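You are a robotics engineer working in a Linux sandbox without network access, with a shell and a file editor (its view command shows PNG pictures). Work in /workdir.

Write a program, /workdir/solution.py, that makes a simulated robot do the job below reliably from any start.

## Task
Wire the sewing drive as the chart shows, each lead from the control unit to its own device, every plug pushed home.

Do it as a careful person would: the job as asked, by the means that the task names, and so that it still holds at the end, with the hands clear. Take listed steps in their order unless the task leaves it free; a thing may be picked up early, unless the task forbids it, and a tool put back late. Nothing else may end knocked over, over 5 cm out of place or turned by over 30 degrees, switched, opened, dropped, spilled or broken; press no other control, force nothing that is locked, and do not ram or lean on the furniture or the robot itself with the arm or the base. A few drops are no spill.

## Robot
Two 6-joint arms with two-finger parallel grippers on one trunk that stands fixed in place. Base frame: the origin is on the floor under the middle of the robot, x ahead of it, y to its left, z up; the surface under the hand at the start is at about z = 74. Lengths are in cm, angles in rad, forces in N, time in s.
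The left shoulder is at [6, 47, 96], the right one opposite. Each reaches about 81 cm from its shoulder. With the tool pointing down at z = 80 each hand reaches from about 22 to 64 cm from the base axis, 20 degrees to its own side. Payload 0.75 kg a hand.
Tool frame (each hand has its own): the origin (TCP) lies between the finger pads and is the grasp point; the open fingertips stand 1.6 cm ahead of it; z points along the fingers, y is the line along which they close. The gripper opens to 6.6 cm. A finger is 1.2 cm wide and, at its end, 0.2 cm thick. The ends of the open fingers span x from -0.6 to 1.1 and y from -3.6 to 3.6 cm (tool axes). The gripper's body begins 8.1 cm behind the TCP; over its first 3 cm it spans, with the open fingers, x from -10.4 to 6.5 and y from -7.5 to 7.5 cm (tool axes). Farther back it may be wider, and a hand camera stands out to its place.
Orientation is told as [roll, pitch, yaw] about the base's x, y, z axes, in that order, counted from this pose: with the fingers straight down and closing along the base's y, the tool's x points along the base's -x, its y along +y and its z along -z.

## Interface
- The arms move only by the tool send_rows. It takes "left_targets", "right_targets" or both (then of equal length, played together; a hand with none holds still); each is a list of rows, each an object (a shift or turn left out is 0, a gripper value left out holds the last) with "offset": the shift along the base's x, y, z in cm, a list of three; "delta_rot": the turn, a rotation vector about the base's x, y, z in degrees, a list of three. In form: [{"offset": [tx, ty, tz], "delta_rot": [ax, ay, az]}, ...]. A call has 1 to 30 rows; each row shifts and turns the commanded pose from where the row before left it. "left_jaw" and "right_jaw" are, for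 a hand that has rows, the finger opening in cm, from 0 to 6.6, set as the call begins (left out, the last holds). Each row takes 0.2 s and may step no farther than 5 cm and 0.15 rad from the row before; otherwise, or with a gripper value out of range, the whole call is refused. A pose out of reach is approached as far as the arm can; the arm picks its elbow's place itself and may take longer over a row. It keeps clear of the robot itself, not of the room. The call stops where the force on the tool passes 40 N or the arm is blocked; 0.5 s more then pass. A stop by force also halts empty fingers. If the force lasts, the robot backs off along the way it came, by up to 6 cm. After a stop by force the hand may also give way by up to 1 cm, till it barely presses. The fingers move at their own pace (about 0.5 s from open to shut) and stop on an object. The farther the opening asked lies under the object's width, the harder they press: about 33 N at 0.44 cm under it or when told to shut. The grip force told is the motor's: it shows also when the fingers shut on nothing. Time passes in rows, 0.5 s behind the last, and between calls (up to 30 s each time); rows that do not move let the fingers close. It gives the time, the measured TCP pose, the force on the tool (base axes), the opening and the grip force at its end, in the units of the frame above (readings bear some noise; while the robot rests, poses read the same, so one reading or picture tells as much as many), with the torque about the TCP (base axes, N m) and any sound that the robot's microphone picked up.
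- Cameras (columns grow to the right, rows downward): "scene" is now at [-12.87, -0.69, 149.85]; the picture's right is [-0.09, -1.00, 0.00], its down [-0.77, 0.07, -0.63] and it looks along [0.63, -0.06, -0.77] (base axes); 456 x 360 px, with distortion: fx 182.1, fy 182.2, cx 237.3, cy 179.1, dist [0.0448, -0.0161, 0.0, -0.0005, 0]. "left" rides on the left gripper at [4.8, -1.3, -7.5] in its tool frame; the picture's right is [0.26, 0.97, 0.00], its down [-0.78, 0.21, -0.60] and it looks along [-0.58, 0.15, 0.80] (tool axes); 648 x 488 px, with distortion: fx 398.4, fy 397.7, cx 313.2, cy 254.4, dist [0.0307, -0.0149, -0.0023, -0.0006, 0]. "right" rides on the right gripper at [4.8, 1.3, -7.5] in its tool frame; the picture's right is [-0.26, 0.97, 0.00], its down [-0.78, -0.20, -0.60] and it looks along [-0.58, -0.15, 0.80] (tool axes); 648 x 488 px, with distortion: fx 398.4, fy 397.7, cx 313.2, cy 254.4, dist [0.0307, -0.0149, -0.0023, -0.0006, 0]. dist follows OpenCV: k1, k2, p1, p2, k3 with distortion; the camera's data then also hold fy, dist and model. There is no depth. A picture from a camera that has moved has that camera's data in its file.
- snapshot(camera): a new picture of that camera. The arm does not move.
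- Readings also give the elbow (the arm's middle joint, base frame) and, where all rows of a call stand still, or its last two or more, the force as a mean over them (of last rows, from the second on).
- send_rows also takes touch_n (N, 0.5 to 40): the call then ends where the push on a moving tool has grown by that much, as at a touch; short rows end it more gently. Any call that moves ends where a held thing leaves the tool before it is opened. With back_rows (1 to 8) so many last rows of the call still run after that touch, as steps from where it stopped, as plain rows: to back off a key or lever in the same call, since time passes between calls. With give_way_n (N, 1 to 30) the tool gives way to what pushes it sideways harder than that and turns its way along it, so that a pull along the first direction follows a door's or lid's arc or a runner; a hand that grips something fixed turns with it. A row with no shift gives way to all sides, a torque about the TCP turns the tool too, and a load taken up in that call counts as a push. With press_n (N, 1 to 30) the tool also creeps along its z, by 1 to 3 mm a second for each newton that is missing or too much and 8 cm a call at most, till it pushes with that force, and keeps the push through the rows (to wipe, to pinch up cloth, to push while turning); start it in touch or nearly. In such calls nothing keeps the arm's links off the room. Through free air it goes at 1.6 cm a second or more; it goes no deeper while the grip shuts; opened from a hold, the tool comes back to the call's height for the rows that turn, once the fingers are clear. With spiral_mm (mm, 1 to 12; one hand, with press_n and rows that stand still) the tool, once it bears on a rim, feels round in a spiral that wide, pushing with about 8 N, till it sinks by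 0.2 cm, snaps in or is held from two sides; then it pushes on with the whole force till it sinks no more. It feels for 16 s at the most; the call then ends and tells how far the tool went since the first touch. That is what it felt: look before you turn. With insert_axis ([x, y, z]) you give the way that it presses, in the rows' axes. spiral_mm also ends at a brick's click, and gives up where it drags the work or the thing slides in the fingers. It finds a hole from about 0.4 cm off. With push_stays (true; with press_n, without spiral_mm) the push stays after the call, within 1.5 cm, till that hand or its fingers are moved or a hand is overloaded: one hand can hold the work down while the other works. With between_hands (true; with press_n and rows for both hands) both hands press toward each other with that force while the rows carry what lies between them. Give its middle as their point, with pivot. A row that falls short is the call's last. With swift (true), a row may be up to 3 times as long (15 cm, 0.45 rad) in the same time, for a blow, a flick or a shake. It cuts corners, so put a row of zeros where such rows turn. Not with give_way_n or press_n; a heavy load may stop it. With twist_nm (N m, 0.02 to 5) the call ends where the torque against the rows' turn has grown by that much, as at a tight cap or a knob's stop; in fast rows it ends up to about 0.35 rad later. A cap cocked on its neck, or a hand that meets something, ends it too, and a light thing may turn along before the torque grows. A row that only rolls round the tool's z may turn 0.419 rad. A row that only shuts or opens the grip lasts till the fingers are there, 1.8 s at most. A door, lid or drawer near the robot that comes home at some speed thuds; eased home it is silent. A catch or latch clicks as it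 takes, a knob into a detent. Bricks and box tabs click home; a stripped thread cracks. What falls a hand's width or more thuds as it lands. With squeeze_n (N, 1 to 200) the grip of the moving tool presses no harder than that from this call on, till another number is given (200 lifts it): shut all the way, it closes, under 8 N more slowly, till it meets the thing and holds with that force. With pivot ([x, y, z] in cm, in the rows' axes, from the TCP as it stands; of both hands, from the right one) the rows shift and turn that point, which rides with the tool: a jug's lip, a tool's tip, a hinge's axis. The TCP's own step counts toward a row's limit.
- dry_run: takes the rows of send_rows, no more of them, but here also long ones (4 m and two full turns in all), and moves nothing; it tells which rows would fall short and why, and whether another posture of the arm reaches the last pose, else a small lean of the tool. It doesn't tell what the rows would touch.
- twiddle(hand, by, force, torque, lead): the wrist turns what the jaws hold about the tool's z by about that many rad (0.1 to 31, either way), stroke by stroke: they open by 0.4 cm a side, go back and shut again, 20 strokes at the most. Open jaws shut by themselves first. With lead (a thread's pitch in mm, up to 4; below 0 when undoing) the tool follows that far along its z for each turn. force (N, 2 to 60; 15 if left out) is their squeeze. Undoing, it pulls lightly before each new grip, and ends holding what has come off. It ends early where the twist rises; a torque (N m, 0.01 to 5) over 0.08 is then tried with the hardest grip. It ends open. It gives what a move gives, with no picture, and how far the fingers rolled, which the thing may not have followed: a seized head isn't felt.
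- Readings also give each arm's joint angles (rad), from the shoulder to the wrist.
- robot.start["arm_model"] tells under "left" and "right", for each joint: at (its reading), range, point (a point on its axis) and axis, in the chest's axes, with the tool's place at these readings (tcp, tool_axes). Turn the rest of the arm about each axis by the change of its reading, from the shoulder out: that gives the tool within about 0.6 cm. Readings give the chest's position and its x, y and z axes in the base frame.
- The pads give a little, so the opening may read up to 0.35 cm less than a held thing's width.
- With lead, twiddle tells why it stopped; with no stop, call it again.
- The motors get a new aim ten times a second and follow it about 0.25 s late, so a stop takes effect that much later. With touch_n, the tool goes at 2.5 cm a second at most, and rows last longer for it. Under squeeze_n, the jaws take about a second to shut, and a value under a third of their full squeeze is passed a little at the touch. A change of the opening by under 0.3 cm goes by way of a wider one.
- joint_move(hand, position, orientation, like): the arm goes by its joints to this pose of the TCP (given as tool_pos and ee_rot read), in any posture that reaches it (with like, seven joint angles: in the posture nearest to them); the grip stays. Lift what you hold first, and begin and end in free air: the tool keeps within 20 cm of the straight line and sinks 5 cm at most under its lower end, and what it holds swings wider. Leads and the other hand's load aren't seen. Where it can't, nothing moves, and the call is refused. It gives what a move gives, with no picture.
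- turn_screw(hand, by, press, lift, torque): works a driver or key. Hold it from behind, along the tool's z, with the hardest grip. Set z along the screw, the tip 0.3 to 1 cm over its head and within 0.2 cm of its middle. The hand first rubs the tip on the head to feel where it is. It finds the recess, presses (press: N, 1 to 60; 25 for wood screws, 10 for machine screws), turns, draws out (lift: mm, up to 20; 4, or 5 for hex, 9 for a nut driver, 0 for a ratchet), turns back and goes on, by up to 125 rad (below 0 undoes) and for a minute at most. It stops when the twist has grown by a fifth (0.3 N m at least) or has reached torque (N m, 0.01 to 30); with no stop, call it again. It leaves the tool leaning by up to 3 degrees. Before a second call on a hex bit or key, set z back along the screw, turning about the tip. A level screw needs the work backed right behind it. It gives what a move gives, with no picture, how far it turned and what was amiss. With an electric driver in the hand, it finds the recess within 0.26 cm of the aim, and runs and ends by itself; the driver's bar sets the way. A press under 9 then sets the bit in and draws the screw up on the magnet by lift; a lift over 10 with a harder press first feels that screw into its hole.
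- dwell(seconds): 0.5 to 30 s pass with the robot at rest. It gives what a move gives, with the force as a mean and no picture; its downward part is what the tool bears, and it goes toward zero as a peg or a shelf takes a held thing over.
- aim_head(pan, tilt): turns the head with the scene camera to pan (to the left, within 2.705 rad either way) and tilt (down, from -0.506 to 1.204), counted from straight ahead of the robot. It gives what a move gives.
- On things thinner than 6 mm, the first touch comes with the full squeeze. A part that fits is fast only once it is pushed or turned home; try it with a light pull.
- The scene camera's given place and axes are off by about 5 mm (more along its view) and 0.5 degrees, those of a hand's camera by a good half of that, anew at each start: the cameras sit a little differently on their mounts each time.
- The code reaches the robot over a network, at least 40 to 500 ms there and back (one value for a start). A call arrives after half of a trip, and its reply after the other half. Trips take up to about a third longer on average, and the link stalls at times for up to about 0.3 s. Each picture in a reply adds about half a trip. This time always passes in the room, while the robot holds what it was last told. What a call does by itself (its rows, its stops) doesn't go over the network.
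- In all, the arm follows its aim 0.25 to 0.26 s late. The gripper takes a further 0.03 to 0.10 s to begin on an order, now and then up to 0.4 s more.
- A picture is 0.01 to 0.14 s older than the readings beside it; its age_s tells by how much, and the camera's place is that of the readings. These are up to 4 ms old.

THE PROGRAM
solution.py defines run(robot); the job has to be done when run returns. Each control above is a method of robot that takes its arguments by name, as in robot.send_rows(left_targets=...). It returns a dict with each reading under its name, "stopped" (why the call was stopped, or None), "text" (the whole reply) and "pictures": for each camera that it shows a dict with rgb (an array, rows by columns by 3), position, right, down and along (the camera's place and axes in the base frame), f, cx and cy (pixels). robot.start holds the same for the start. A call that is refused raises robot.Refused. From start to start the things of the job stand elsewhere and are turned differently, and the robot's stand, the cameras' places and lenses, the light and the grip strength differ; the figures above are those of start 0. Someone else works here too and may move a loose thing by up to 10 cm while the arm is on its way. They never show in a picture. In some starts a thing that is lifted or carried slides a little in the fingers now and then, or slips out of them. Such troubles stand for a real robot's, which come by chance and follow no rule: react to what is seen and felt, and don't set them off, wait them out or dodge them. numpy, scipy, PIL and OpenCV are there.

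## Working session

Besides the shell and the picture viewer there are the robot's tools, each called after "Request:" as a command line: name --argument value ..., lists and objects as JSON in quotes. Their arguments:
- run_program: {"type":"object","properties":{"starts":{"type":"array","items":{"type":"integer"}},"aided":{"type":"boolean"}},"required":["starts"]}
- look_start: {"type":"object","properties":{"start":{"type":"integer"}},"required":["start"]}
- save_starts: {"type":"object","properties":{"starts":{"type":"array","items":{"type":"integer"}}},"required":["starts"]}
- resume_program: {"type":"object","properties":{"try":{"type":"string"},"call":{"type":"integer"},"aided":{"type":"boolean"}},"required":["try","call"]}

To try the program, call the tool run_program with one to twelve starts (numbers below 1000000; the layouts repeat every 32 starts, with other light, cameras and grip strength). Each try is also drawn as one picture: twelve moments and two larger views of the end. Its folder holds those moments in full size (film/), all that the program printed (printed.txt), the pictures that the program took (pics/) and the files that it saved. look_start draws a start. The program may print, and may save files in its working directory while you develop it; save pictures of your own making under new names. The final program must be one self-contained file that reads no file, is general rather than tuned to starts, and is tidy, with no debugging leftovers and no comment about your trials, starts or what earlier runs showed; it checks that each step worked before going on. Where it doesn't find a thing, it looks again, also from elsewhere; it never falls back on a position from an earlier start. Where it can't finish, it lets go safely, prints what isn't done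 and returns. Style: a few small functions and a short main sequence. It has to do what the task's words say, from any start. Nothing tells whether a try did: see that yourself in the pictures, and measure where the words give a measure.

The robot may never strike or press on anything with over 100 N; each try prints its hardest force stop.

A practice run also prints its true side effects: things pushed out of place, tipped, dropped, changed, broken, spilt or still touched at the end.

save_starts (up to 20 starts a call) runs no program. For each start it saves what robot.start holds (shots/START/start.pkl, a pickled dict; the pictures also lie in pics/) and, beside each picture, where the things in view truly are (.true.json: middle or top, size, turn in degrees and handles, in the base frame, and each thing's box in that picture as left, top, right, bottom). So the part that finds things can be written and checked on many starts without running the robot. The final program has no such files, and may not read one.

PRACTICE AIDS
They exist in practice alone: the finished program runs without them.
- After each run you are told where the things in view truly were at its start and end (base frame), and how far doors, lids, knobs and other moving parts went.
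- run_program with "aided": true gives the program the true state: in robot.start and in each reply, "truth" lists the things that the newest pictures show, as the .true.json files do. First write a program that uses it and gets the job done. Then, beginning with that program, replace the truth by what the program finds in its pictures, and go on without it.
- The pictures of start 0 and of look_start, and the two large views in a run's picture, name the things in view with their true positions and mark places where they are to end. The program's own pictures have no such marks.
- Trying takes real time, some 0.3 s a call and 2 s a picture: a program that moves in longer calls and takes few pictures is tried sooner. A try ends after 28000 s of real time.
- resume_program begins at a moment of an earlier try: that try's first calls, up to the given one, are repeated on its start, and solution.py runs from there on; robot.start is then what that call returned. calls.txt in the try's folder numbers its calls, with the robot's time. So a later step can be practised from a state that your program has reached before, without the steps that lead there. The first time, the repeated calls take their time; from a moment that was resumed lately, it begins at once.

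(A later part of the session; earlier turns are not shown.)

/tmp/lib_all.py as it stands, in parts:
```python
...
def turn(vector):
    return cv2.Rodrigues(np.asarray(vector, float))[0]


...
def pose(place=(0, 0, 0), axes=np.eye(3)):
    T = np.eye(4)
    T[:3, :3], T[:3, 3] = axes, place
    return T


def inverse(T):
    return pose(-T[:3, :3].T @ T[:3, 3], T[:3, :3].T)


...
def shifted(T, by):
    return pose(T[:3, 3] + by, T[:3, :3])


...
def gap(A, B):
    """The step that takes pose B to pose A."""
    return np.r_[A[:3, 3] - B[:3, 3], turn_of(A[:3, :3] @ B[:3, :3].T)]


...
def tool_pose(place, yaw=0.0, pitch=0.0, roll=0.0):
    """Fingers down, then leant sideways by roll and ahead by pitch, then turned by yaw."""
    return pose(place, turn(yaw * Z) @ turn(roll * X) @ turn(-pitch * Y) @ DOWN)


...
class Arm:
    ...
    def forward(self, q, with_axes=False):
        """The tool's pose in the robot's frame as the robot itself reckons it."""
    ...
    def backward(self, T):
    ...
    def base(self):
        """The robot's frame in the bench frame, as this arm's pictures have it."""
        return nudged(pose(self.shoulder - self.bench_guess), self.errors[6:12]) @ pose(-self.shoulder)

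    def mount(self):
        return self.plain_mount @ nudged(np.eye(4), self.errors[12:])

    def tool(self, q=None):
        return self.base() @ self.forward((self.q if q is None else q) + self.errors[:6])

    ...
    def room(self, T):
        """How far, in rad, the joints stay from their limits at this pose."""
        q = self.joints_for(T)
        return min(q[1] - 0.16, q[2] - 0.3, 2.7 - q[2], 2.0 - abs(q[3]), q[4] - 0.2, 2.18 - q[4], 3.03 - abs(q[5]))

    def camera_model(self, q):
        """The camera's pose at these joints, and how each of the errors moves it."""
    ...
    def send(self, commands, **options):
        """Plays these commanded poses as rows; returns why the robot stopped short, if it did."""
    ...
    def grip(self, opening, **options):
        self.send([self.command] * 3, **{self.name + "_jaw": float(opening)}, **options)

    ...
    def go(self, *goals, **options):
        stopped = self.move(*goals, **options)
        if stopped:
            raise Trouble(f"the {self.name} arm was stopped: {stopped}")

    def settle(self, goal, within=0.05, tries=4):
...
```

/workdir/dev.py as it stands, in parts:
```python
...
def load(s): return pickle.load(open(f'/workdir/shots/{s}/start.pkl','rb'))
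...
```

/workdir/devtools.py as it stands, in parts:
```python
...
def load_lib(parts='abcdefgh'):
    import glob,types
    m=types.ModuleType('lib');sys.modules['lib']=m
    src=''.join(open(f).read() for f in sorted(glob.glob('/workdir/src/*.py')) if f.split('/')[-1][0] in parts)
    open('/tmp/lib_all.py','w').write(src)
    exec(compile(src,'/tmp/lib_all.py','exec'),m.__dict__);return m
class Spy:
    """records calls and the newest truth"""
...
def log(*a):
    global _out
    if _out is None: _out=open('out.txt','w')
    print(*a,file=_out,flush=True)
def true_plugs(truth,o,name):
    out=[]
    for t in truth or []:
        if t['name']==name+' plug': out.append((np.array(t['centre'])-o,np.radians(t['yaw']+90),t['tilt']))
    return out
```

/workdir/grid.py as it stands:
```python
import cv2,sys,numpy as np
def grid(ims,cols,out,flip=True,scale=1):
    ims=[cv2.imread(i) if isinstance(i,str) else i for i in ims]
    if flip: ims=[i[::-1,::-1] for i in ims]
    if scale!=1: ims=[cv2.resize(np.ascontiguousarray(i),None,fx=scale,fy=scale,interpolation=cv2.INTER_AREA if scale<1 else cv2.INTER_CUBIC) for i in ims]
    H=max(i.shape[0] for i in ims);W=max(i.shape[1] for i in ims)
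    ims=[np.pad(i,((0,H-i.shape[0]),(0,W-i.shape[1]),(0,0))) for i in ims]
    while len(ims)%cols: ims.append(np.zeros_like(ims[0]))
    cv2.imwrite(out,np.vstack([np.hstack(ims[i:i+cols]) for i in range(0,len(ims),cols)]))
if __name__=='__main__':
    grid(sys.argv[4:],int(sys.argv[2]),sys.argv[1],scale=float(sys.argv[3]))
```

View /workdir/v/a.png

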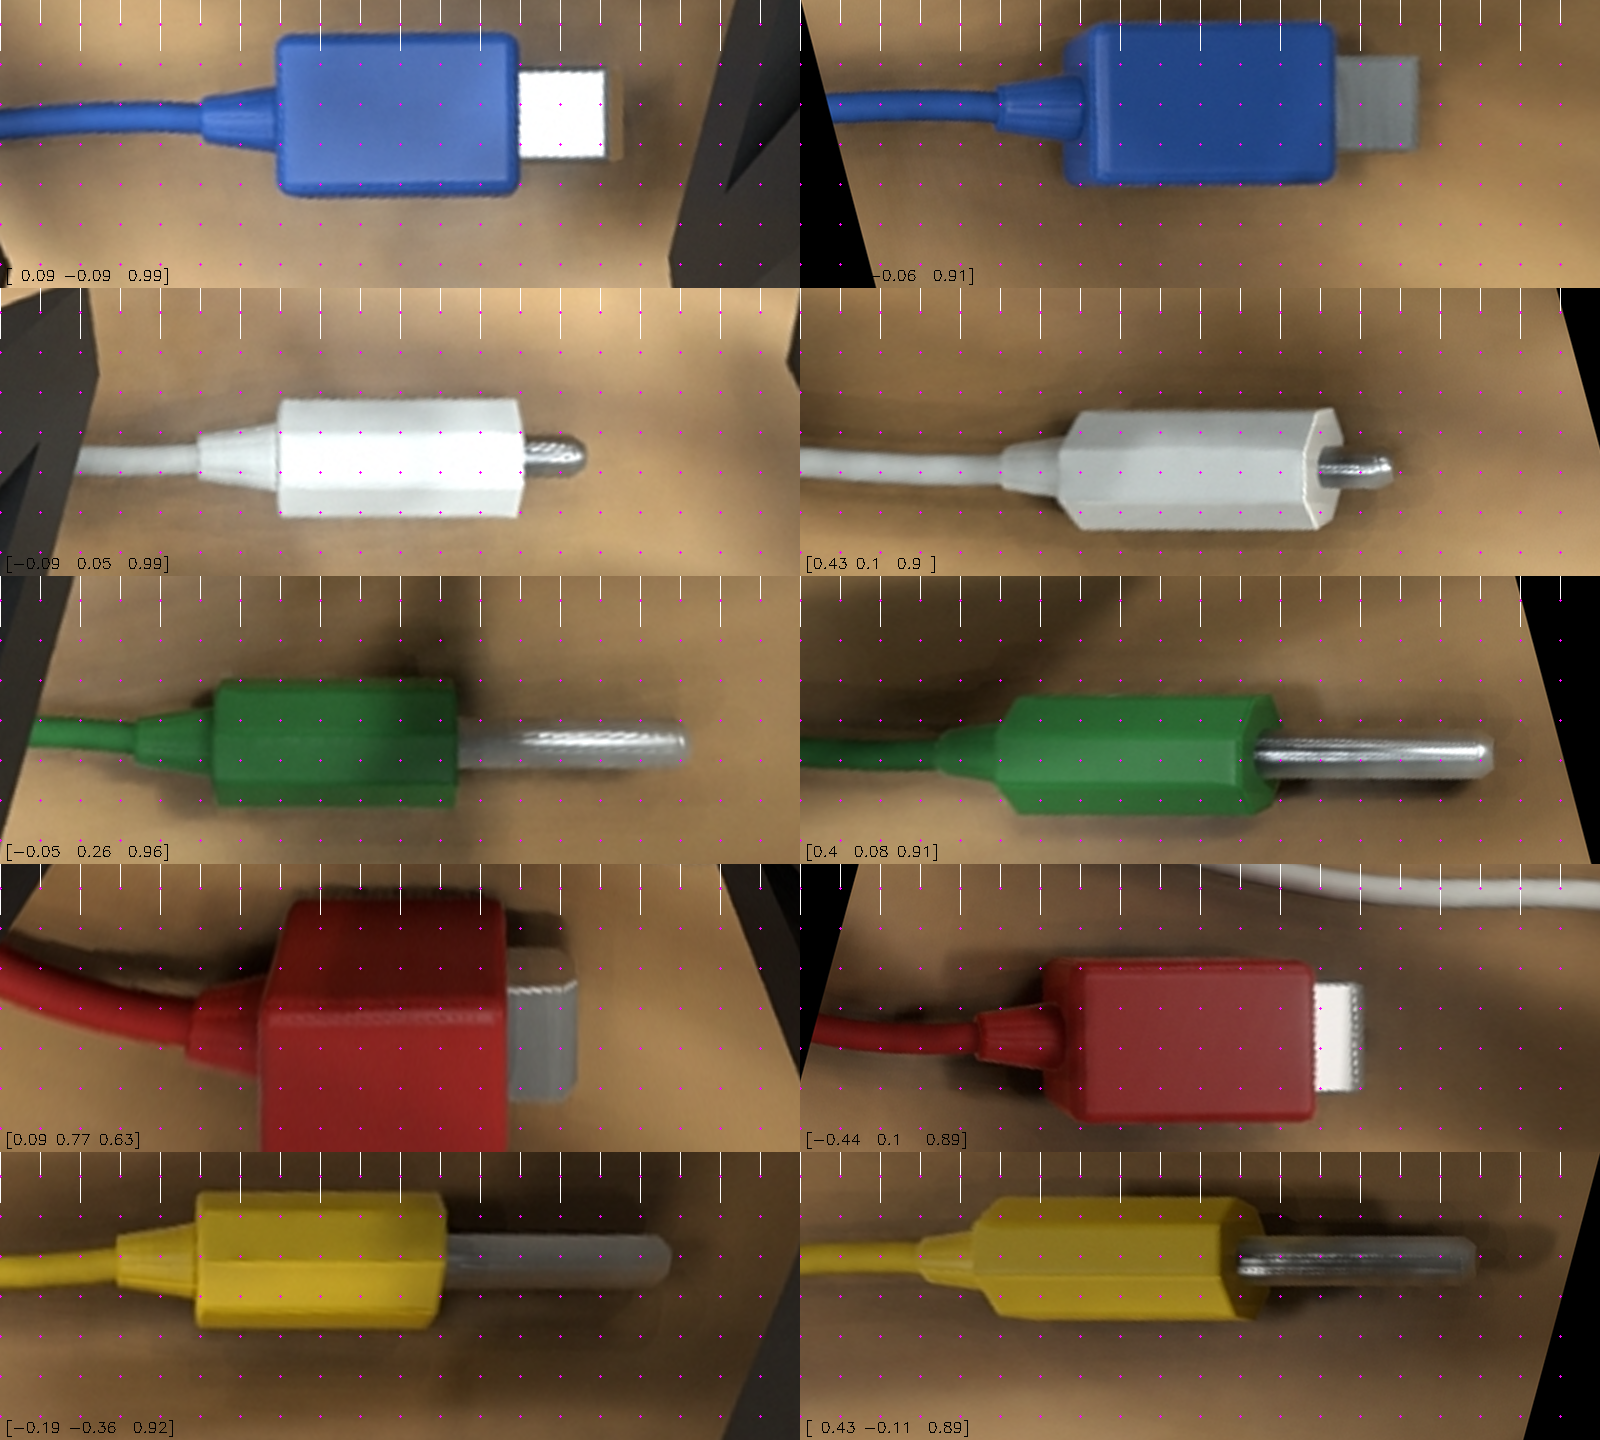

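```bash
cd /workdir; cat > solution.py <<'E'
import sys; sys.path.insert(0,'/workdir')
from devtools import *
L=load_lib(); globals().update({k:v for k,v in L.__dict__.items() if not k.startswith('__')})
rad=np.radians
def run(robot):
    arms,n=pickle.load(open('/workdir/runs/007_start2/state.pkl','rb'))
    robot=Spy(robot,n);shots=[];o=np.array([52.65,3,74.])
    T0=pickle.load(open('/workdir/runs/007_start2/shots.pkl','rb'))[1]['truth']
    for a in arms: a.robot=robot
    def look(a,tag=''):
        c0=a.camera_model(a.q)[0];v=a.look()
        log(robot.n,a.name,tag,v.located,'room %.2f'%a.room(a.tool()),'jump',gap(v.camera,c0)*[1,1,1,57,57,57],[ (t['centre'],t['yaw'],t['tilt']) for t in robot.truth if t['name']=='blue plug'])
        shots.append(dict(name=a.name,pic=robot.pic,camera=v.camera,mount=a.mount(),tool=a.tool(),opening=a.opening,truth=robot.truth,tag=tag,q=a.q));return v
    def st(a,goal,tag=''):
        log(robot.n,tag,'miss',gap(a.tool(),goal)*[1,1,1,57,57,57],'lead',gap(a.command,a.forward(a.q))[:3],'F',a.force,'w',a.opening,a.reply['stopped'],[l for l in a.reply['text'].split('\n') if 'sound' in l.lower() or 'click' in l.lower()])
    a=arms[0];b=arms[1]
    p,yaw,_=sorted(true_plugs(T0,o,'blue'),key=lambda t:t[0][0])[0]
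    d=np.array([np.cos(yaw),np.sin(yaw),0])
    P=pose(p*[1,1,0]+0.7*Z-0.15*d,turn(yaw*Z))   # body centre
    pitch=rad(25)
    G=tool_pose((-0.7,0,1.2),0,pitch)
    T=P@G
    a.go(shifted(T,10*Z),stride=3.5);a.grip(3.2);look(a,'above')
    a.go(shifted(T,2.5*Z));a.settle(shifted(T,2.5*Z));st(a,shifted(T,2.5*Z));look(a,'near')
    a.go(T,stride=.7);st(a,T,'down');a.settle(T);st(a,T,'settled');look(a,'at')
    a.grip(0);st(a,T,'shut');log(a.reply['text']);look(a,'shut')
    G=inverse(P)@a.tool()
    a.go(shifted(T,7*Z));look(a,'lifted')
    H=pose((-1.5,0,3))@G
    a.go(shifted(H,(-6,0,6)));look(a,'hover')
    a.go(shifted(H,(-3,0,4)));look(a,'hover')
    g=shifted(H,(-3.3,0,0));a.go(g);st(a,g);a.settle(g);st(a,g);look(a,'front')
    Tb=tool_pose((-9,-16,8),rad(70),rad(10));log('room',b.room(Tb))
    b.go(shifted(Tb,10*Z),Tb);look(b,'side')
    pickle.dump((arms,robot.n,H),open('state.pkl','wb'))
    for x in np.arange(-3,0.9,.25):
        g=shifted(H,(x,0,0));a.go(g);st(a,g,'x %.2f'%x)
        if x in(-1.5,-1,-.5,0,.75): look(b,'side')
    log(a.reply['text'])
    look(a,'in')
    pickle.dump(shots,open('shots.pkl','wb'))
E
```

```text
(no output)
```

Request:
resume_program --try "007_start2" --call 32 --aided true

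```text
start 2: the program crashed; ended at 94 s after 47 calls; force stops 1, the hardest at 40 N; side effects: sd blue lead a is still touched; picture: runs/008_start2/film.png
truly, at the start (base frame, cm): yellow lead middle [45.7, -22.1, 74.3]; yellow plug middle [42.6, -35.7, 74.7], turned 175.0 degrees; yellow plug middle [46.4, -36.0, 74.7], turned 175.0 degrees; red lead middle [45.3, -17.8, 74.5]; red plug middle [41.8, -6.1, 74.7], turned 23.0 degrees; red plug middle [45.3, -4.6, 74.7], turned 23.0 degrees; blue lead middle [40.3, 29.5, 74.3]; blue plug middle [43.5, 16.7, 74.7], turned -158.0 degrees; blue plug middle [47.0, 18.2, 74.7], turned -158.0 degrees; green lead middle [27.8, 29.7, 74.3]; green plug middle [30.4, 43.4, 74.7], turned -18.0 degrees; green plug middle [34.0, 42.2, 74.7], turned -18.0 degrees; white lead middle [35.7, -2.1, 74.3]; white plug middle [31.1, 10.0, 74.7], turned 13.0 degrees; white plug middle [34.8, 10.8, 74.7], turned 13.0 degrees; wiring chart middle [69.9, -1.5, 87.3], turned -90.0 degrees
truly, at the end (base frame, cm): yellow lead middle [45.7, -22.1, 74.3]; yellow plug middle [42.6, -35.7, 74.7], turned 175.0 degrees; yellow plug middle [46.4, -36.0, 74.7], turned 175.0 degrees; red lead middle [45.3, -17.8, 74.5]; red plug middle [41.8, -6.1, 74.7], turned 23.0 degrees; red plug middle [45.3, -4.6, 74.7], turned 23.0 degrees; blue lead middle [37.1, 9.1, 74.9]; blue plug middle [50.7, 2.9, 77.1], turned -89.0 degrees; blue plug middle [48.5, 17.7, 74.7], turned -75.0 degrees; green lead middle [27.8, 29.7, 74.3]; green plug middle [30.4, 43.4, 74.7], turned -18.0 degrees; green plug middle [34.0, 42.2, 74.7], turned -18.0 degrees; white lead middle [35.7, -2.1, 74.3]; white plug middle [31.1, 10.0,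 74.7], turned 13.0 degrees; wiring chart middle [69.9, -1.5, 87.3], turned -90.0 degrees
Traceback (most recent call last):
  File "solution.py", line 37, in run
    g=shifted(H,(x,0,0));a.go(g);st(a,g,'x %.2f'%x)
                         ~~~~^^^
  File "/tmp/lib_all.py", line 504, in go
    raise Trouble(f"the {self.name} arm was stopped: {stopped}")
lib.Trouble: the left arm was stopped: stopped in row 1 (left hand): the force on the tool passed its limit at 40 N (the readings are from after the stop); the commanded pose is now the measured one
```

```bash
cd /workdir; cat > shots.py <<'E'
from devtools import *
from grid import grid
import glob,os
L=load_lib()
d=sorted(glob.glob('/workdir/runs/*/'),key=os.path.getmtime)[-1] if len(sys.argv)<5 else sys.argv[4]
S=pickle.load(open(d+'/shots.pkl','rb'))
sel=eval('list(range(len(S)))'+sys.argv[1]) if sys.argv[1][0]=='[' else eval(sys.argv[1])
ims=[]
for i in sel:
    im=S[i]['pic']['rgb'][::-1,::-1,::-1].copy();cv2.putText(im,'%d %s'%(i,S[i]['tag']),(5,25),0,.8,(255,255,0),2);ims.append(im)
grid(ims,int(sys.argv[2]),'/workdir/v/a.png',flip=False,scale=float(sys.argv[3]))
E
cat $(ls -dt runs/*/|head -1)out.txt; python3 shots.py [:] 4 0.7
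```

```text
35 left above True room 0.40 jump [-0.03  0.01  0.02 -0.16  0.05 -0.11] [([43.5, 16.7, 74.7], -158.0, 90), ([47.0, 18.2, 74.7], -158.0, 90)]
40  miss [ 0.13  0.14  0.15 -0.13 -0.15  0.26] lead [ 0.44 -0.39 -0.17] F [-7.9  4.5  3.5] w 3.22 None []
41 left near True room 0.21 jump [-0.   -0.01 -0.01 -0.05 -0.08 -0.04] [([43.5, 16.7, 74.7], -158.0, 90), ([47.0, 18.2, 74.7], -158.0, 90)]
42 down miss [-0.1  -0.06 -0.16  0.25  0.17 -0.11] lead [ 0.55 -0.51 -0.01] F [-6.7  5.1  5. ] w 3.22 None []
46 settled miss [ 0.04 -0.08  0.16 -0.16  0.15 -0.12] lead [ 0.66 -0.52 -0.08] F [-7.1  5.   2.9] w 3.22 None []
47 left at True room 0.17 jump [ 0.04 -0.04  0.04 -0.06 -0.01  0.04] [([43.5, 16.7, 74.7], -158.0, 90), ([47.0, 18.2, 74.7], -158.0, 90)]
48 shut miss [ 0.12 -0.12  0.18 -0.03  0.11 -0.16] lead [ 0.58 -0.49 -0.12] F [-3.4  2.8  2.2] w 1.88 None []
t: 66.4
left_tool_pos: [42.26, 16.64, 75.67]
left_ee_rot: [0.075, -0.389, -1.328]
left_wrist_force: [-3.4, 2.8, 2.2]
left_mean force: [-4.24, 3.44, 2.19]
left_moment: [-0.04, 0.15, 0.02]
left_width: 1.88
left_grip_force: 33.0
left_joint angles: [0.616, 0.593, 0.0, 1.874, 0.546, 0.375, -1.18]
left_elbow: [23.77, 34.7, 117.46]
right_tool_pos: [30.36, -40.79, 98.31]
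right_ee_rot: [0.071, 0.035, -0.035]
right_wrist_force: [3.9, 1.5, -0.6]
right_mean force: [3.89, 0.92, -0.01]
right_moment: [0.01, 0.13, -0.03]
right_width: 6.61
right_grip_force: 0.1
right_joint angles: [0.188, -0.309, 0.0, 2.155, 0.08, 1.314, 0.202]
right_elbow: [2.64, -47.6, 126.42]
left joints allow a turn about the tool's z of: [1.92, -4.189]
chest position: [-0.01, 0.01, 96.0]
chest axes: [[1.0, 0.0, 0.0], [0.0, 1.0, 0.0], [0.0, 0.0, 1.0]]
49 left shut True room 0.17 jump [-0.01  0.02  0.01 -0.05 -0.05 -0.01] [([43.4, 16.7, 74.7], -160.0, 91), ([47.0, 18.2, 74.7], -158.0, 90)]
51 left lifted True room 0.31 jump [-0.04  0.02 -0.01  0.03 -0.03 -0.03] [([43.7, 16.6, 81.5], -159.0, 91), ([47.0, 18.2, 74.7], -158.0, 90)]
53 left hover True room 0.44 jump [ 0.    0.02  0.03 -0.07  0.02  0.07] [([45.0, 2.7, 83.2], -93.0, 92), ([48.5, 17.7, 74.7], -79.0, 90)]
55 left hover True room 0.33 jump [ 0.04 -0.01  0.04 -0.09  0.05  0.07] [([48.3, 3.3, 80.9], -91.0, 91), ([48.5, 17.7, 74.7], -79.0, 90)]
56  miss [-0.04 -0.2   0.19 -0.12 -0.01 -0.39] lead [ 0.09 -0.23 -0.3 ] F [ 0.9 -2.5  4.2] w 1.88 None []
60  miss [ 0.07 -0.   -0.03  0.05 -0.02 -0.17] lead [ 0.57 -0.74  2.02] F [ 3.1 -4.1 -7.3] w 1.88 None []
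61 left front True room 0.27 jump [ 0.07  0.01  0.02 -0.02  0.02  0.11] [([48.0, 3.1, 77.1], -92.0, 91), ([48.5, 17.7, 74.7], -75.0, 90)]
room 0.6122989813652577
63 right side True room 0.59 jump [ 0.04 -0.03  0.   -0.07 -0.03  0.03] [([48.0, 3.1, 77.3], -92.0, 91), ([48.5, 17.7, 74.7], -75.0, 90)]
64 x -3.00 miss [ 0.07 -0.23  0.38 -0.32 -0.24  0.14] lead [ 0.33 -0.25  0.24] F [-9.9 14.3  2.9] w 1.88 None []
65 x -2.75 miss [ 0.14 -0.1   0.16 -0.27 -0.28 -0.19] lead [ 0.24 -0.29  0.11] F [-3.9  4.2  3.4] w 1.9 None []
66 x -2.50 miss [-0.15  0.11 -0.08  0.11  0.11  0.08] lead [ 0.34 -0.25  0.16] F [-7.  10.2  2.9] w 1.9 None []
67 x -2.25 miss [-0.1   0.15 -0.12  0.19  0.18  0.19] lead [ 0.45 -0.41  0.32] F [-10.1  15.6   2.8] w 1.9 None []
68 x -2.00 miss [-0.02 -0.1   0.07 -0.21  0.04  0.06] lead [ 0.46 -0.31  0.26] F [-11.   15.7   2.5] w 1.9 None []
69 x -1.75 miss [ 0.09  0.11 -0.04 -0.14  0.15  0.14] lead [ 0.37 -0.41  0.3 ] F [-11.3  15.9   2.9] w 1.9 None []
70 x -1.50 miss [-0.05  0.01 -0.   -0.04  0.01 -0.31] lead [ 0.43 -0.41  0.32] F [-10.3  15.3   2.9] w 1.9 None []
71 right side True room 0.59 jump [-0.08 -0.03 -0.1  -0.12  0.15  0.12] [([49.6, 3.1, 77.1], -92.0, 91), ([48.5, 17.7, 74.7], -75.0, 90)]
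72 x -1.25 miss [-0.18 -0.12 -0.04  0.18  0.24  0.14] lead [ 0.54 -0.3   0.33] F [-12.1  16.2   2.6] w 1.9 None []
73 x -1.00 miss [-0.12 -0.09  0.01 -0.31 -0.05  0.12] lead [ 0.77 -0.3   0.35] F [-11.1  13.1   4.7] w 1.9 None []
74 right side False room 0.59 jump [-0.02 -0.01 -0.04 -0.03  0.04  0.  ] [([50.1, 3.0, 77.1], -91.0, 91), ([48.5, 17.7, 74.7], -75.0, 90)]
75 x -0.75 miss [-0.2  -0.09  0.01  0.02 -0.05  0.07] lead [ 0.91 -0.05  0.29] F [-15.4  18.3   5.3] w 1.9 None []
76 x -0.50 miss [-0.17 -0.08  0.04  0.11 -0.06 -0.24] lead [1.07 0.04 0.24] F [-16.5  19.2   6.7] w 1.9 None []
77 right side False room 0.59 jump [-0.03 -0.01 -0.06 -0.02  0.04 -0.01] [([50.5, 3.0, 77.1], -91.0, 91), ([48.5, 17.7, 74.7], -75.0, 90)]
78 x -0.25 miss [-0.3  -0.13  0.03  0.18  0.51  0.15] lead [1.34 0.17 0.21] F [-20.3  21.8   8.7] w 1.9 None []Traceback (most recent call last):
  File "/workdir/shots.py", line 6, in <module>
    S=pickle.load(open(d+'/shots.pkl','rb'))
                  ~~~~^^^^^^^^^^^^^^^^^^^^^
FileNotFoundError: [Errno 2] No such file or directory: '/workdir/runs/008_start2//shots.pkl'
```

```bash
cd /workdir; ls runs/008_start2 runs/008_start2/pics; cat runs/008_start2/calls.txt | tail -20 | cut -c1-250; python3 grid.py v/a.png 4 0.7 $(ls runs/008_start2/pics/*.png | tail -12)
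```

```text
runs/008_start2:
calls.txt
film
film.png
out.txt
pics
printed.txt
solution.py
state.pkl

runs/008_start2/pics:
044_left.json
044_left.png
051_left.json
051_left.png
058_left.json
058_left.png
060_left.json
060_left.png
062_left.json
062_left.png
065_left.json
065_left.png
067_left.json
067_left.png
074_left.json
074_left.png
076_right.json
076_right.png
085_right.json
085_right.png
089_right.json
089_right.png
092_right.json
092_right.png
60 77.0 s send_rows
61 77.1 s snapshot
62 81.7 s send_rows
63 81.8 s snapshot
64 82.8 s send_rows
65 83.6 s send_rows
66 84.4 s send_rows
67 85.3 s send_rows
68 86.1 s send_rows
69 86.9 s send_rows
70 87.7 s send_rows
71 87.8 s snapshot
72 88.8 s send_rows
73 89.6 s send_rows
74 89.7 s snapshot
75 90.7 s send_rows
76 91.5 s send_rows
77 91.6 s snapshot
78 92.5 s send_rows
79 93.7 s send_rows
```

View /workdir/v/a.png

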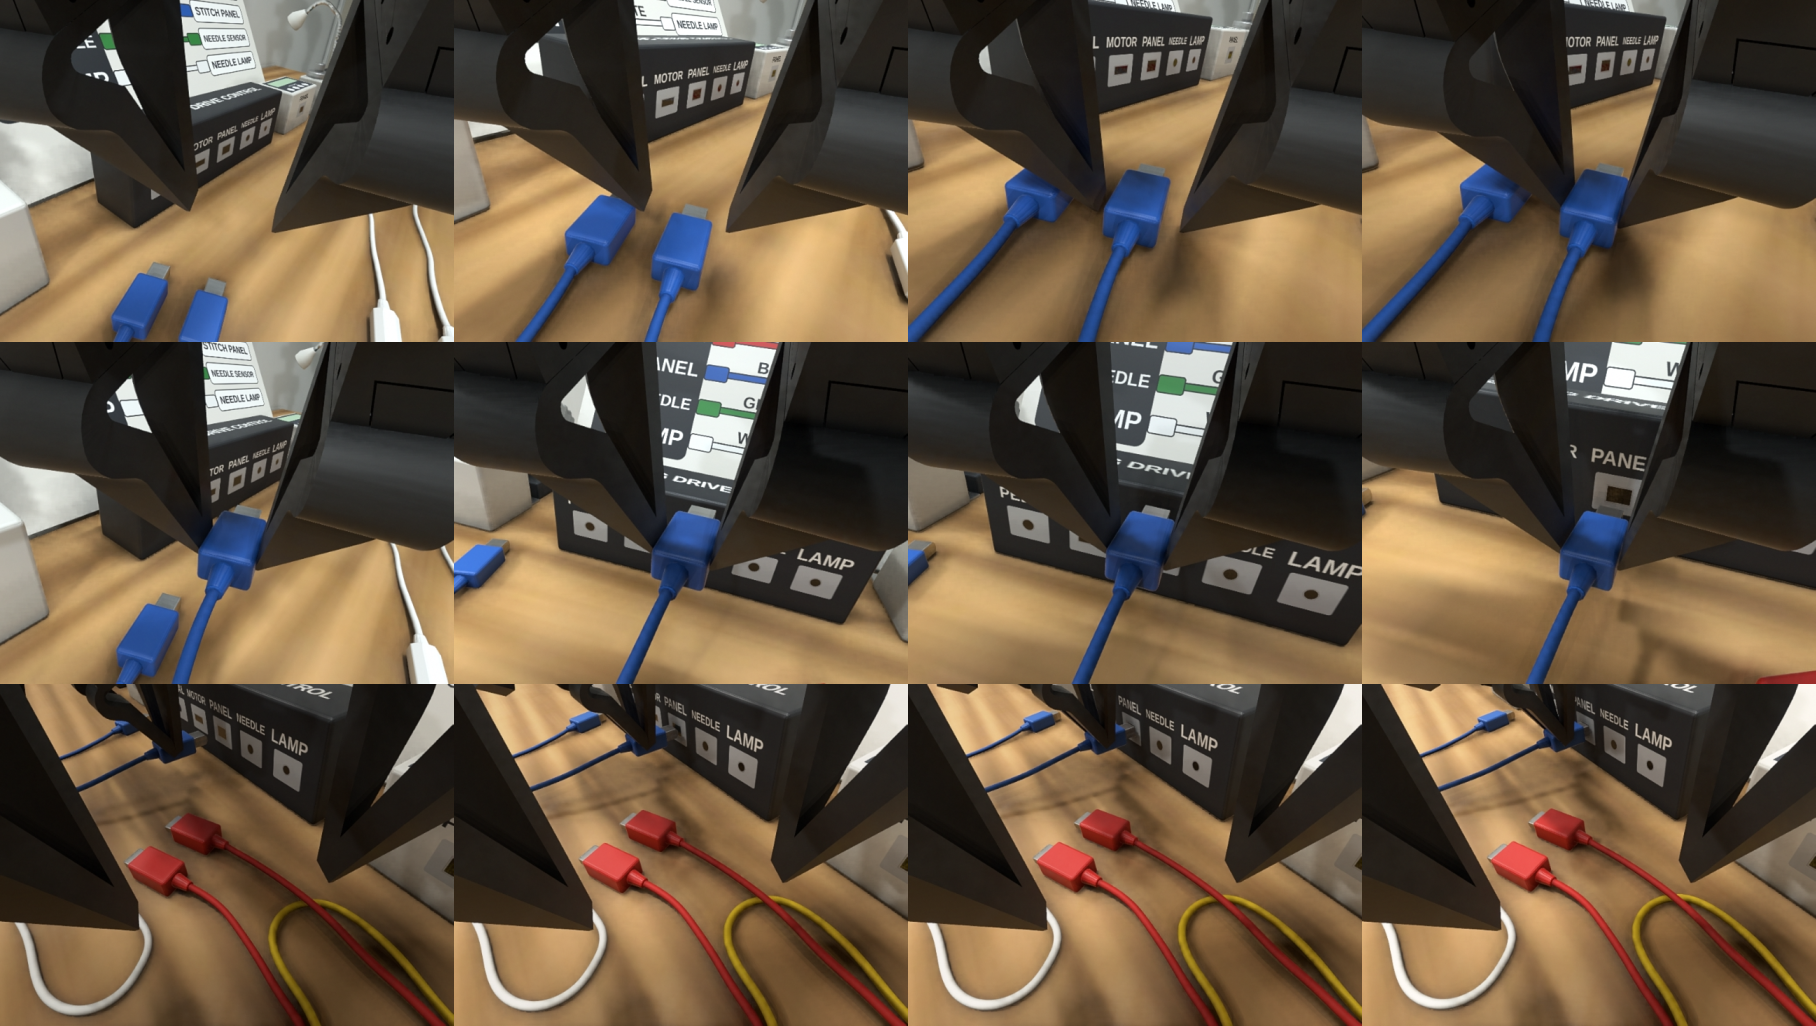

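```bash
cd /workdir; cat >> devtools.py <<'E'
shots=[]
def install(L,robot):
    import atexit
    def look(a,tag='',name=None):
        c0=a.camera_model(a.q)[0];v=a.look()
        log(robot.n,a.name,'LOOK',tag,v.located,'room %.2f'%a.room(a.tool()),'jump',L.gap(v.camera,c0)*[1,1,1,57,57,57],[ (t['centre'],t['yaw'],t['tilt']) for t in robot.truth or [] if t['name']==str(name)+' plug'])
        shots.append(dict(name=a.name,pic=robot.pic,camera=v.camera,mount=a.mount(),tool=a.tool(),opening=a.opening,truth=robot.truth,tag=tag,q=a.q))
        pickle.dump(shots,open('shots.pkl','wb'));return v
    def st(a,goal,tag=''):
        log(robot.n,tag,'t',a.reply['t'],'miss',L.gap(a.tool(),goal)*[1,1,1,57,57,57],'lead',L.gap(a.command,a.forward(a.q))[:3],'F',a.force,'w',a.opening,a.reply['stopped'],[l for l in a.reply['text'].split('\n') if not l.startswith(('left','right','chest','t:'))])
    return look,st
E
cat > solution.py <<'E'
import sys; sys.path.insert(0,'/workdir')
from devtools import *
L=load_lib(); globals().update({k:v for k,v in L.__dict__.items() if not k.startswith('__')})
rad=np.radians
def run(robot):
    arms,n,H=pickle.load(open('/workdir/runs/008_start2/state.pkl','rb'))
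    robot=Spy(robot,n);look,st=install(L,robot)
    for a in arms: a.robot=robot
    a,b=arms
    Tb=tool_pose((-5,-9,5),rad(88),rad(0));log('room',b.room(Tb))
    for x in (-3,-2.5,-2,-1.6):
        g=shifted(H,(x,0,0));a.go(g);st(a,g,'x %.2f'%x)
    b.go(Tb);look(b,'side','blue')
    ax=(inverse(a.base())[:3,:3]@X).tolist()
    for k in range(3):
        a.send([a.command]*5,press_n=15,insert_axis=ax,spiral_mm=4) if k==0 else a.send([a.command]*10,press_n=10+10*k,insert_axis=ax)
        st(a,H,'press');look(b,'side','blue');look(a,'own')
    a.send([a.command]*3);st(a,H)
    a.grip(3.0);st(a,H);look(b,'side','blue')
    a.go(shifted(a.tool(),6*Z));look(b,'side','blue');look(a,'own')
E
```

```text
(no output)
```

Request:
resume_program --try "008_start2" --call 63 --aided true

```text
start 2: the program crashed; ended at 87 s after 5 calls; force stops 1, the hardest at 46 N; side effects: sd blue lead a is still touched; picture: runs/009_start2/film.png
truly, at the start (base frame, cm): yellow lead middle [45.7, -22.1, 74.3]; yellow plug middle [42.6, -35.7, 74.7], turned 175.0 degrees; yellow plug middle [46.4, -36.0, 74.7], turned 175.0 degrees; red lead middle [45.3, -17.8, 74.5]; red plug middle [41.8, -6.1, 74.7], turned 23.0 degrees; red plug middle [45.3, -4.6, 74.7], turned 23.0 degrees; blue lead middle [40.3, 29.5, 74.3]; blue plug middle [43.5, 16.7, 74.7], turned -158.0 degrees; blue plug middle [47.0, 18.2, 74.7], turned -158.0 degrees; green lead middle [27.8, 29.7, 74.3]; green plug middle [30.4, 43.4, 74.7], turned -18.0 degrees; green plug middle [34.0, 42.2, 74.7], turned -18.0 degrees; white lead middle [35.7, -2.1, 74.3]; white plug middle [31.1, 10.0, 74.7], turned 13.0 degrees; white plug middle [34.8, 10.8, 74.7], turned 13.0 degrees;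 wiring chart middle [69.9, -1.5, 87.3], turned -90.0 degrees
truly, at the end (base frame, cm): yellow lead middle [45.7, -22.1, 74.3]; yellow plug middle [42.6, -35.7, 74.7], turned 175.0 degrees; yellow plug middle [46.4, -36.0, 74.7], turned 175.0 degrees; red lead middle [45.3, -17.8, 74.5]; red plug middle [41.8, -6.1, 74.7], turned 23.0 degrees; red plug middle [45.3, -4.6, 74.7], turned 23.0 degrees; blue lead middle [36.6, 9.2, 74.8]; blue plug middle [49.8, 3.9, 76.6], turned -86.0 degrees; blue plug middle [48.5, 17.6, 74.7], turned -73.0 degrees; green lead middle [27.8, 29.7, 74.3]; green plug middle [30.4, 43.4, 74.7], turned -18.0 degrees; green plug middle [34.0, 42.2, 74.7], turned -18.0 degrees; white lead middle [35.7, -2.1, 74.3]; white plug middle [31.1, 10.0, 74.7], turned 13.0 degrees; wiring chart middle [69.9, -1.5, 87.3], turned -90.0 degrees
Traceback (most recent call last):
  File "solution.py", line 13, in run
    b.go(Tb);look(b,'side','blue')
    ~~~~^^^^
  File "/tmp/lib_all.py", line 504, in go
    raise Trouble(f"the {self.name} arm was stopped: {stopped}")
lib.Trouble: the right arm was stopped: stopped in row 5 (right hand): the force on the tool passed its limit at 46 N (the readings are from after the stop) (hand on the other arm); the commanded pose is now the measured one
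```

```bash
cd /workdir; cat $(ls -dt runs/*/|head -1)out.txt; python3 shots.py [:] 4 0.7
```

```text
room 0.15546697858398548
64 x -3.00 t 82.6 miss [ 0.05 -0.27  0.43 -0.31 -0.22  0.24] lead [ 0.34 -0.21  0.19] F [-10.6  14.6   2.5] w 1.9 None []
65 x -2.50 t 83.4 miss [ 0.37  0.    0.21 -0.88 -0.61  0.15] lead [ 0.09 -0.29  0.01] F [ 1.2 -2.2  3.4] w 1.9 None []
66 x -2.00 t 84.2 miss [-0.39  0.27 -0.34  0.42  0.65 -0.22] lead [ 0.39 -0.41  0.33] F [-11.1  16.2   2.1] w 1.9 None []
67 x -1.60 t 85.0 miss [ 0.03  0.16 -0.01  0.35  0.33  0.26] lead [ 0.38 -0.53  0.38] F [-7.9 11.   2.1] w 1.9 None []Traceback (most recent call last):
  File "/workdir/shots.py", line 6, in <module>
    S=pickle.load(open(d+'/shots.pkl','rb'))
                  ~~~~^^^^^^^^^^^^^^^^^^^^^
FileNotFoundError: [Errno 2] No such file or directory: '/workdir/runs/009_start2//shots.pkl'
```

View /workdir/v/a.png

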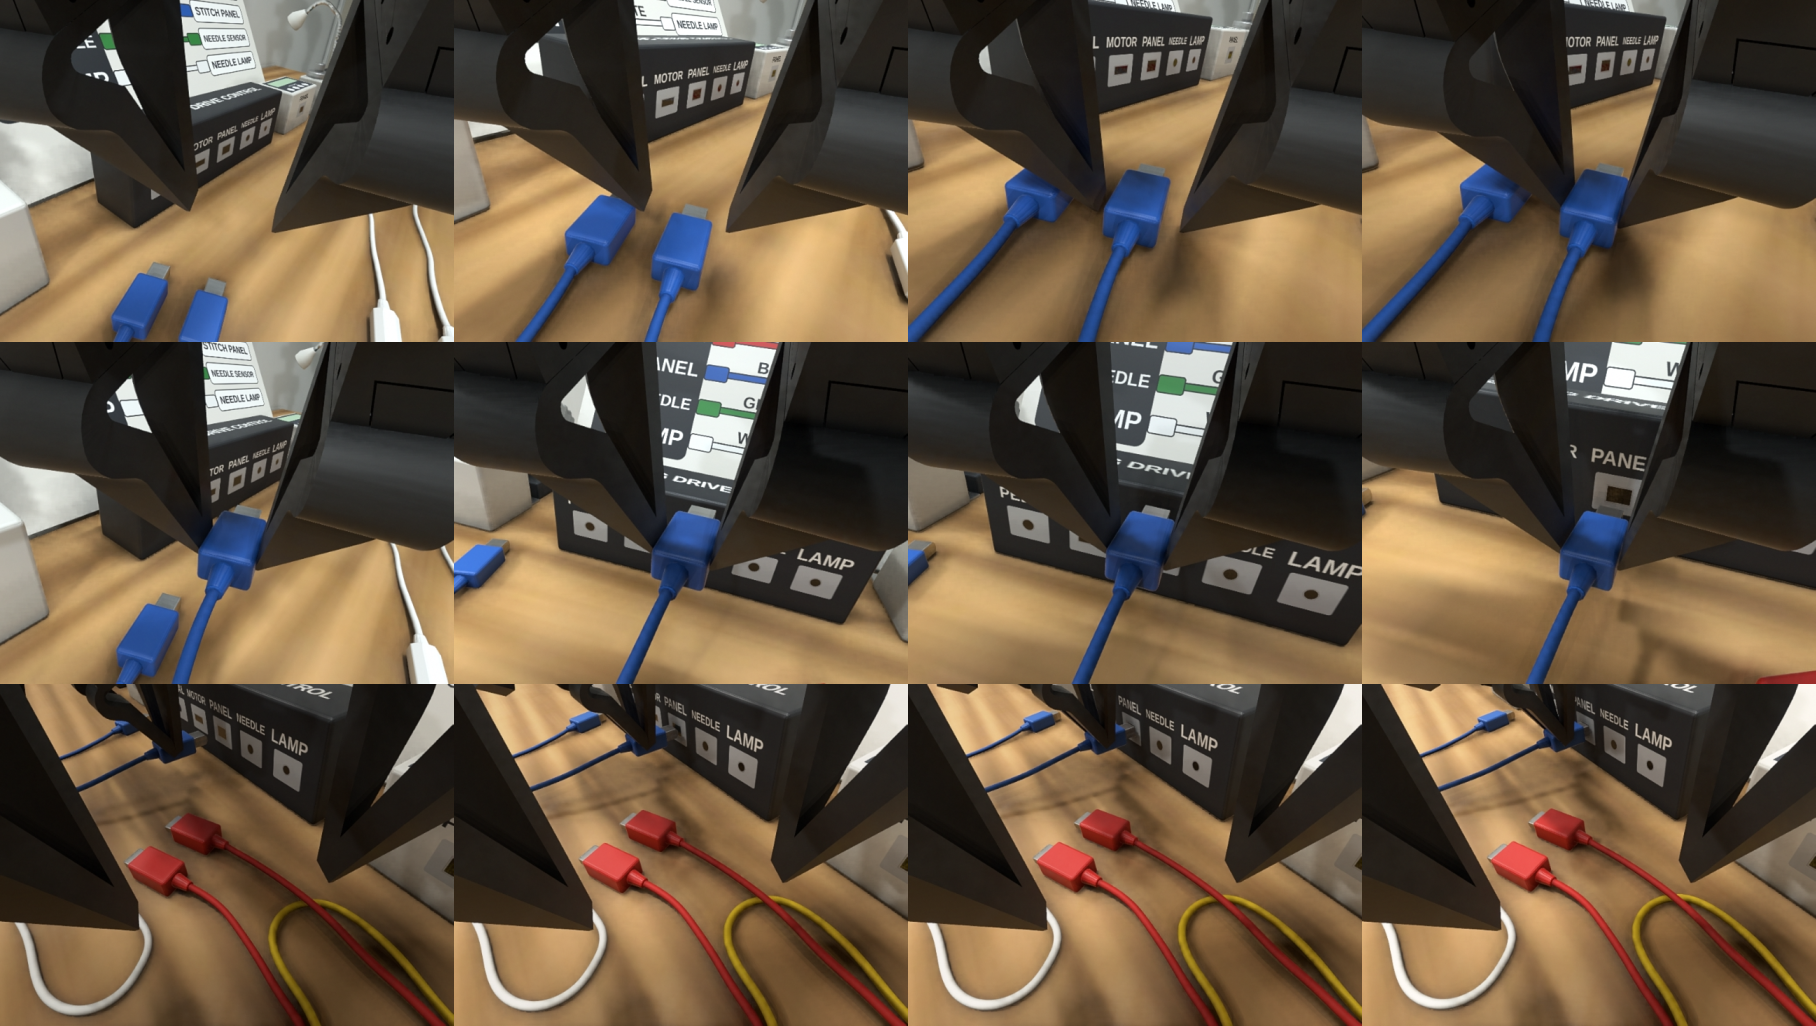

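```bash
cd /workdir; cat > solution.py <<'E'
import sys; sys.path.insert(0,'/workdir')
from devtools import *
L=load_lib(); globals().update({k:v for k,v in L.__dict__.items() if not k.startswith('__')})
rad=np.radians
def run(robot):
    arms,n,H=pickle.load(open('/workdir/runs/008_start2/state.pkl','rb'))
    robot=Spy(robot,n);look,st=install(L,robot)
    for a in arms: a.robot=robot
    a,b=arms
    for x in np.arange(-3,-1.4,.25):
        g=shifted(H,(x,0,0));a.go(g);st(a,g,'x %.2f'%x)
    look(b,'side','blue')
    ax=(inverse(a.base())[:3,:3]@X).tolist()
    for k in range(3):
        a.send([a.command]*5,press_n=12,insert_axis=ax,spiral_mm=4) if k==0 else a.send([a.command]*10,press_n=10+10*k,insert_axis=ax)
        st(a,H,'press');look(b,'side','blue');look(a,'own')
    a.send([a.command]*3);st(a,H)
    a.grip(3.0);st(a,H);look(b,'side','blue')
    a.go(shifted(a.tool(),12*Z));look(b,'side','blue');look(a,'own')
    a.go(tool_pose((-22,44,24)),stride=4)
    b.go(tool_pose((-6,-7,4),rad(88),rad(0)));look(b,'side','blue')
E
```

```text
(no output)
```

Request:
resume_program --try "008_start2" --call 63 --aided true

```text
start 2: the program crashed; ended at 100 s after 21 calls; force stops 2, the hardest at 40 N; side effects: none; picture: runs/010_start2/film.png
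truly, at the start (base frame, cm): yellow lead middle [45.7, -22.1, 74.3]; yellow plug middle [42.6, -35.7, 74.7], turned 175.0 degrees; yellow plug middle [46.4, -36.0, 74.7], turned 175.0 degrees; red lead middle [45.3, -17.8, 74.5]; red plug middle [41.8, -6.1, 74.7], turned 23.0 degrees; red plug middle [45.3, -4.6, 74.7], turned 23.0 degrees; blue lead middle [40.3, 29.5, 74.3]; blue plug middle [43.5, 16.7, 74.7], turned -158.0 degrees; blue plug middle [47.0, 18.2, 74.7], turned -158.0 degrees; green lead middle [27.8, 29.7, 74.3]; green plug middle [30.4, 43.4, 74.7], turned -18.0 degrees; green plug middle [34.0, 42.2, 74.7], turned -18.0 degrees; white lead middle [35.7, -2.1, 74.3]; white plug middle [31.1, 10.0, 74.7], turned 13.0 degrees; white plug middle [34.8, 10.8, 74.7], turned 13.0 degrees; wiring chart middle [69.9, -1.5, 87.3], turned -90.0 degrees
truly, at the end (base frame, cm): yellow lead middle [45.7, -22.1, 74.3]; yellow plug middle [42.6, -35.7, 74.7], turned 175.0 degrees; yellow plug middle [46.4, -36.0, 74.7], turned 175.0 degrees; red lead middle [45.3, -17.8, 74.5]; red plug middle [41.8, -6.1, 74.7], turned 23.0 degrees; red plug middle [45.3, -4.6, 74.7], turned 23.0 degrees; blue lead middle [36.7, 8.8, 74.4]; blue plug middle [49.2, -0.9, 74.7], turned -119.0 degrees; blue plug middle [48.5, 17.6, 74.7], turned -73.0 degrees; green lead middle [27.8, 29.7, 74.3]; green plug middle [30.4, 43.4, 74.7], turned -18.0 degrees; green plug middle [34.0, 42.2, 74.7], turned -18.0 degrees; white lead middle [35.8, -2.1, 74.3]; white plug middle [31.1, 9.9, 74.7], turned 13.0 degrees; wiring chart middle [69.9, -1.5, 87.3], turned -90.0 degrees
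Traceback (most recent call last):
  File "solution.py", line 19, in run
    a.go(shifted(a.tool(),12*Z));look(b,'side','blue');look(a,'own')
    ~~~~^^^^^^^^^^^^^^^^^^^^^^^^
  File "/tmp/lib_all.py", line 504, in go
    raise Trouble(f"the {self.name} arm was stopped: {stopped}")
lib.Trouble: the left arm was stopped: out of reach
```

```bash
cd /workdir; cat $(ls -dt runs/*/|head -1)out.txt; python3 shots.py [:] 4 0.7
```

```text
64 x -3.00 t 82.6 miss [ 0.01 -0.24  0.39 -0.21 -0.12  0.17] lead [ 0.38 -0.25  0.23] F [-10.4  14.9   2.2] w 1.88 None []
65 x -2.75 t 83.5 miss [ 0.4  -0.16  0.3  -0.98 -0.55 -0.02] lead [ 0.1  -0.18 -0.04] F [ 1.9 -1.5  2.9] w 1.88 None []
66 x -2.50 t 84.3 miss [-0.19  0.26 -0.18  0.21  0.49 -0.  ] lead [ 0.07 -0.5   0.18] F [-4.8  7.2  3.3] w 1.88 None []
67 x -2.25 t 85.1 miss [-0.13  0.21 -0.21  0.77 -0.02 -0.  ] lead [ 0.39 -0.56  0.45] F [-9.4 14.5  3.1] w 1.88 None []
68 x -2.00 t 85.9 miss [-0.07 -0.28  0.15 -0.22 -0.17 -0.05] lead [ 0.49 -0.4   0.28] F [-9.6 13.2  4.3] w 1.88 None []
69 x -1.75 t 86.8 miss [ 0.15  0.09  0.13 -0.36 -0.2   0.08] lead [ 0.31 -0.35  0.13] F [-2.9  3.3  4.6] w 1.88 None []
70 x -1.50 t 87.6 miss [-0.13  0.1  -0.18  0.1   0.31  0.07] lead [ 0.42 -0.43  0.28] F [-11.2  16.4   3. ] w 1.88 None []
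71 right LOOK side True room 0.59 jump [-0.14 -0.05 -0.19  0.    0.29 -0.11] [([49.7, 3.2, 76.9], -90.0, 89), ([48.5, 17.6, 74.7], -73.0, 90)]
72 press t 90.8 miss [-1.38 -0.33 -0.25  0.35  1.76  0.49] lead [0. 0. 0.] F [-3.5  3.7  0.2] w 1.88 stopped in row 5 (left hand): the force on the tool passed its limit at 40 N (the readings are from after the stop); the commanded pose is now the measured one ['the left tool went since the first touch: [-0.03, -0.11, -0.07]', 'stops so far: 1, the hardest at 40 N', 'stopped in row 5 (left hand): the force on the tool passed its limit at 40 N (the readings are from after the stop); the commanded pose is now the measured one']
73 right LOOK side False room 0.59 jump [ 0.    0.   -0.05  0.01 -0.03  0.01] [([49.9, 2.8, 76.9], -89.0, 89), ([48.5, 17.6, 74.7], -73.0, 90)]
74 left LOOK own True room 0.19 jump [ 0.02 -0.01  0.01 -0.03  0.03  0.06] []
75 press t 93.8 miss [-1.4  -3.28 -1.08 -0.01  4.43 -2.71] lead [0. 0. 0.] F [ 10.4 -16.   -1.7] w 1.88 stopped in row 9 (left hand): the force on the tool passed its limit at 40 N (the readings are from after the stop); the commanded pose is now the measured one ['stops so far: 2, the hardest at 40 N', 'stopped in row 9 (left hand): the force on the tool passed its limit at 40 N (the readings are from after the stop); the commanded pose is now the measured one']
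76 right LOOK side False room 0.59 jump [-0.01 -0.01  0.   -0.01 -0.01  0.  ] [([49.8, -0.2, 76.0], -92.0, 87), ([48.5, 17.6, 74.7], -73.0, 90)]
77 left LOOK own True room 0.03 jump [-0.04  0.04 -0.12  0.06  0.02  0.14] []
78 press t 95.8 miss [-1.35 -4.23 -0.56 -0.58  4.54 -3.77] lead [0. 0. 0.] F [-2.7 -3.8  3.1] w 1.88 None ['stops so far: 2, the hardest at 40 N']
79 right LOOK side False room 0.59 jump [-0.02 -0.01  0.    0.01 -0.01 -0.01] [([49.8, -1.2, 76.5], -93.0, 87), ([48.5, 17.6, 74.7], -73.0, 90)]
80 left LOOK own True room -0.02 jump [ 0.02 -0.01 -0.   -0.07 -0.04  0.  ] []
81  t 97.8 miss [-1.36 -4.3  -0.6  -0.68  4.47 -3.91] lead [0.02 0.07 0.04] F [-2.5 -2.8  2.6] w 1.88 None ['stops so far: 2, the hardest at 40 N']
82  t 99.2 miss [ 0.11 -3.14 -0.72 -0.78  3.92 -2.69] lead [-1.45 -1.07  0.14] F [  8.1 -11.8   0.7] w 2.99 None ['stops so far: 2, the hardest at 40 N']
83 right LOOK side False room 0.59 jump [-0.01 -0.01  0.   -0.01 -0.01  0.  ] [([49.2, -0.9, 74.7], -119.0, 90), ([48.5, 17.6, 74.7], -73.0, 90)]
```

```bash
cd /workdir; cat > solution.py <<'E'
import sys; sys.path.insert(0,'/workdir')
from devtools import *
L=load_lib(); globals().update({k:v for k,v in L.__dict__.items() if not k.startswith('__')})
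rad=np.radians
def run(robot):
    arms,n,H=pickle.load(open('/workdir/runs/008_start2/state.pkl','rb'))
    robot=Spy(robot,n);look,st=install(L,robot)
    for a in arms: a.robot=robot
    a,b=arms
    b.go(tool_pose((-22,-44,24)),stride=4)
    D=[]
    def step(T,tag,rows=1):
        a.send([T]*rows);D.append((tag,a.reply['t'],a.backward(a.command),a.q.copy(),np.array(a.reply['left_joint angles']),a.force,a.reply['left_moment']))
    a.go(shifted(H,(-8,0,2)))
    for ax,s,k in ((X,.15,20),(X,-.15,20),(X,.15,10),(Z,.2,20),(Z,-.2,20),(Y,.15,14),(Y,-.15,14)):
        for i in range(k): step(shifted(a.command,ax*s),'%s%+.2f'%('xyz'[ax.argmax()],s))
        for i in range(3): step(a.command,'rest')
    q0=a.backward(a.command)
    for j,s in enumerate((.001,.003,.002,.002,.0015,.002)):
        for sg in (1,-1,1):
            for i in range(12):
                q0=q0+np.eye(6)[j]*s*sg;step(a.forward(q0),'j%d%+d'%(j,sg))
    pickle.dump(D,open('D.pkl','wb'))
    v=robot.snapshot(camera='left')['pictures']['left'];log({k:x for k,x in v.items() if k!='rgb'});log(a.reply)
E
```

```text
(no output)
```

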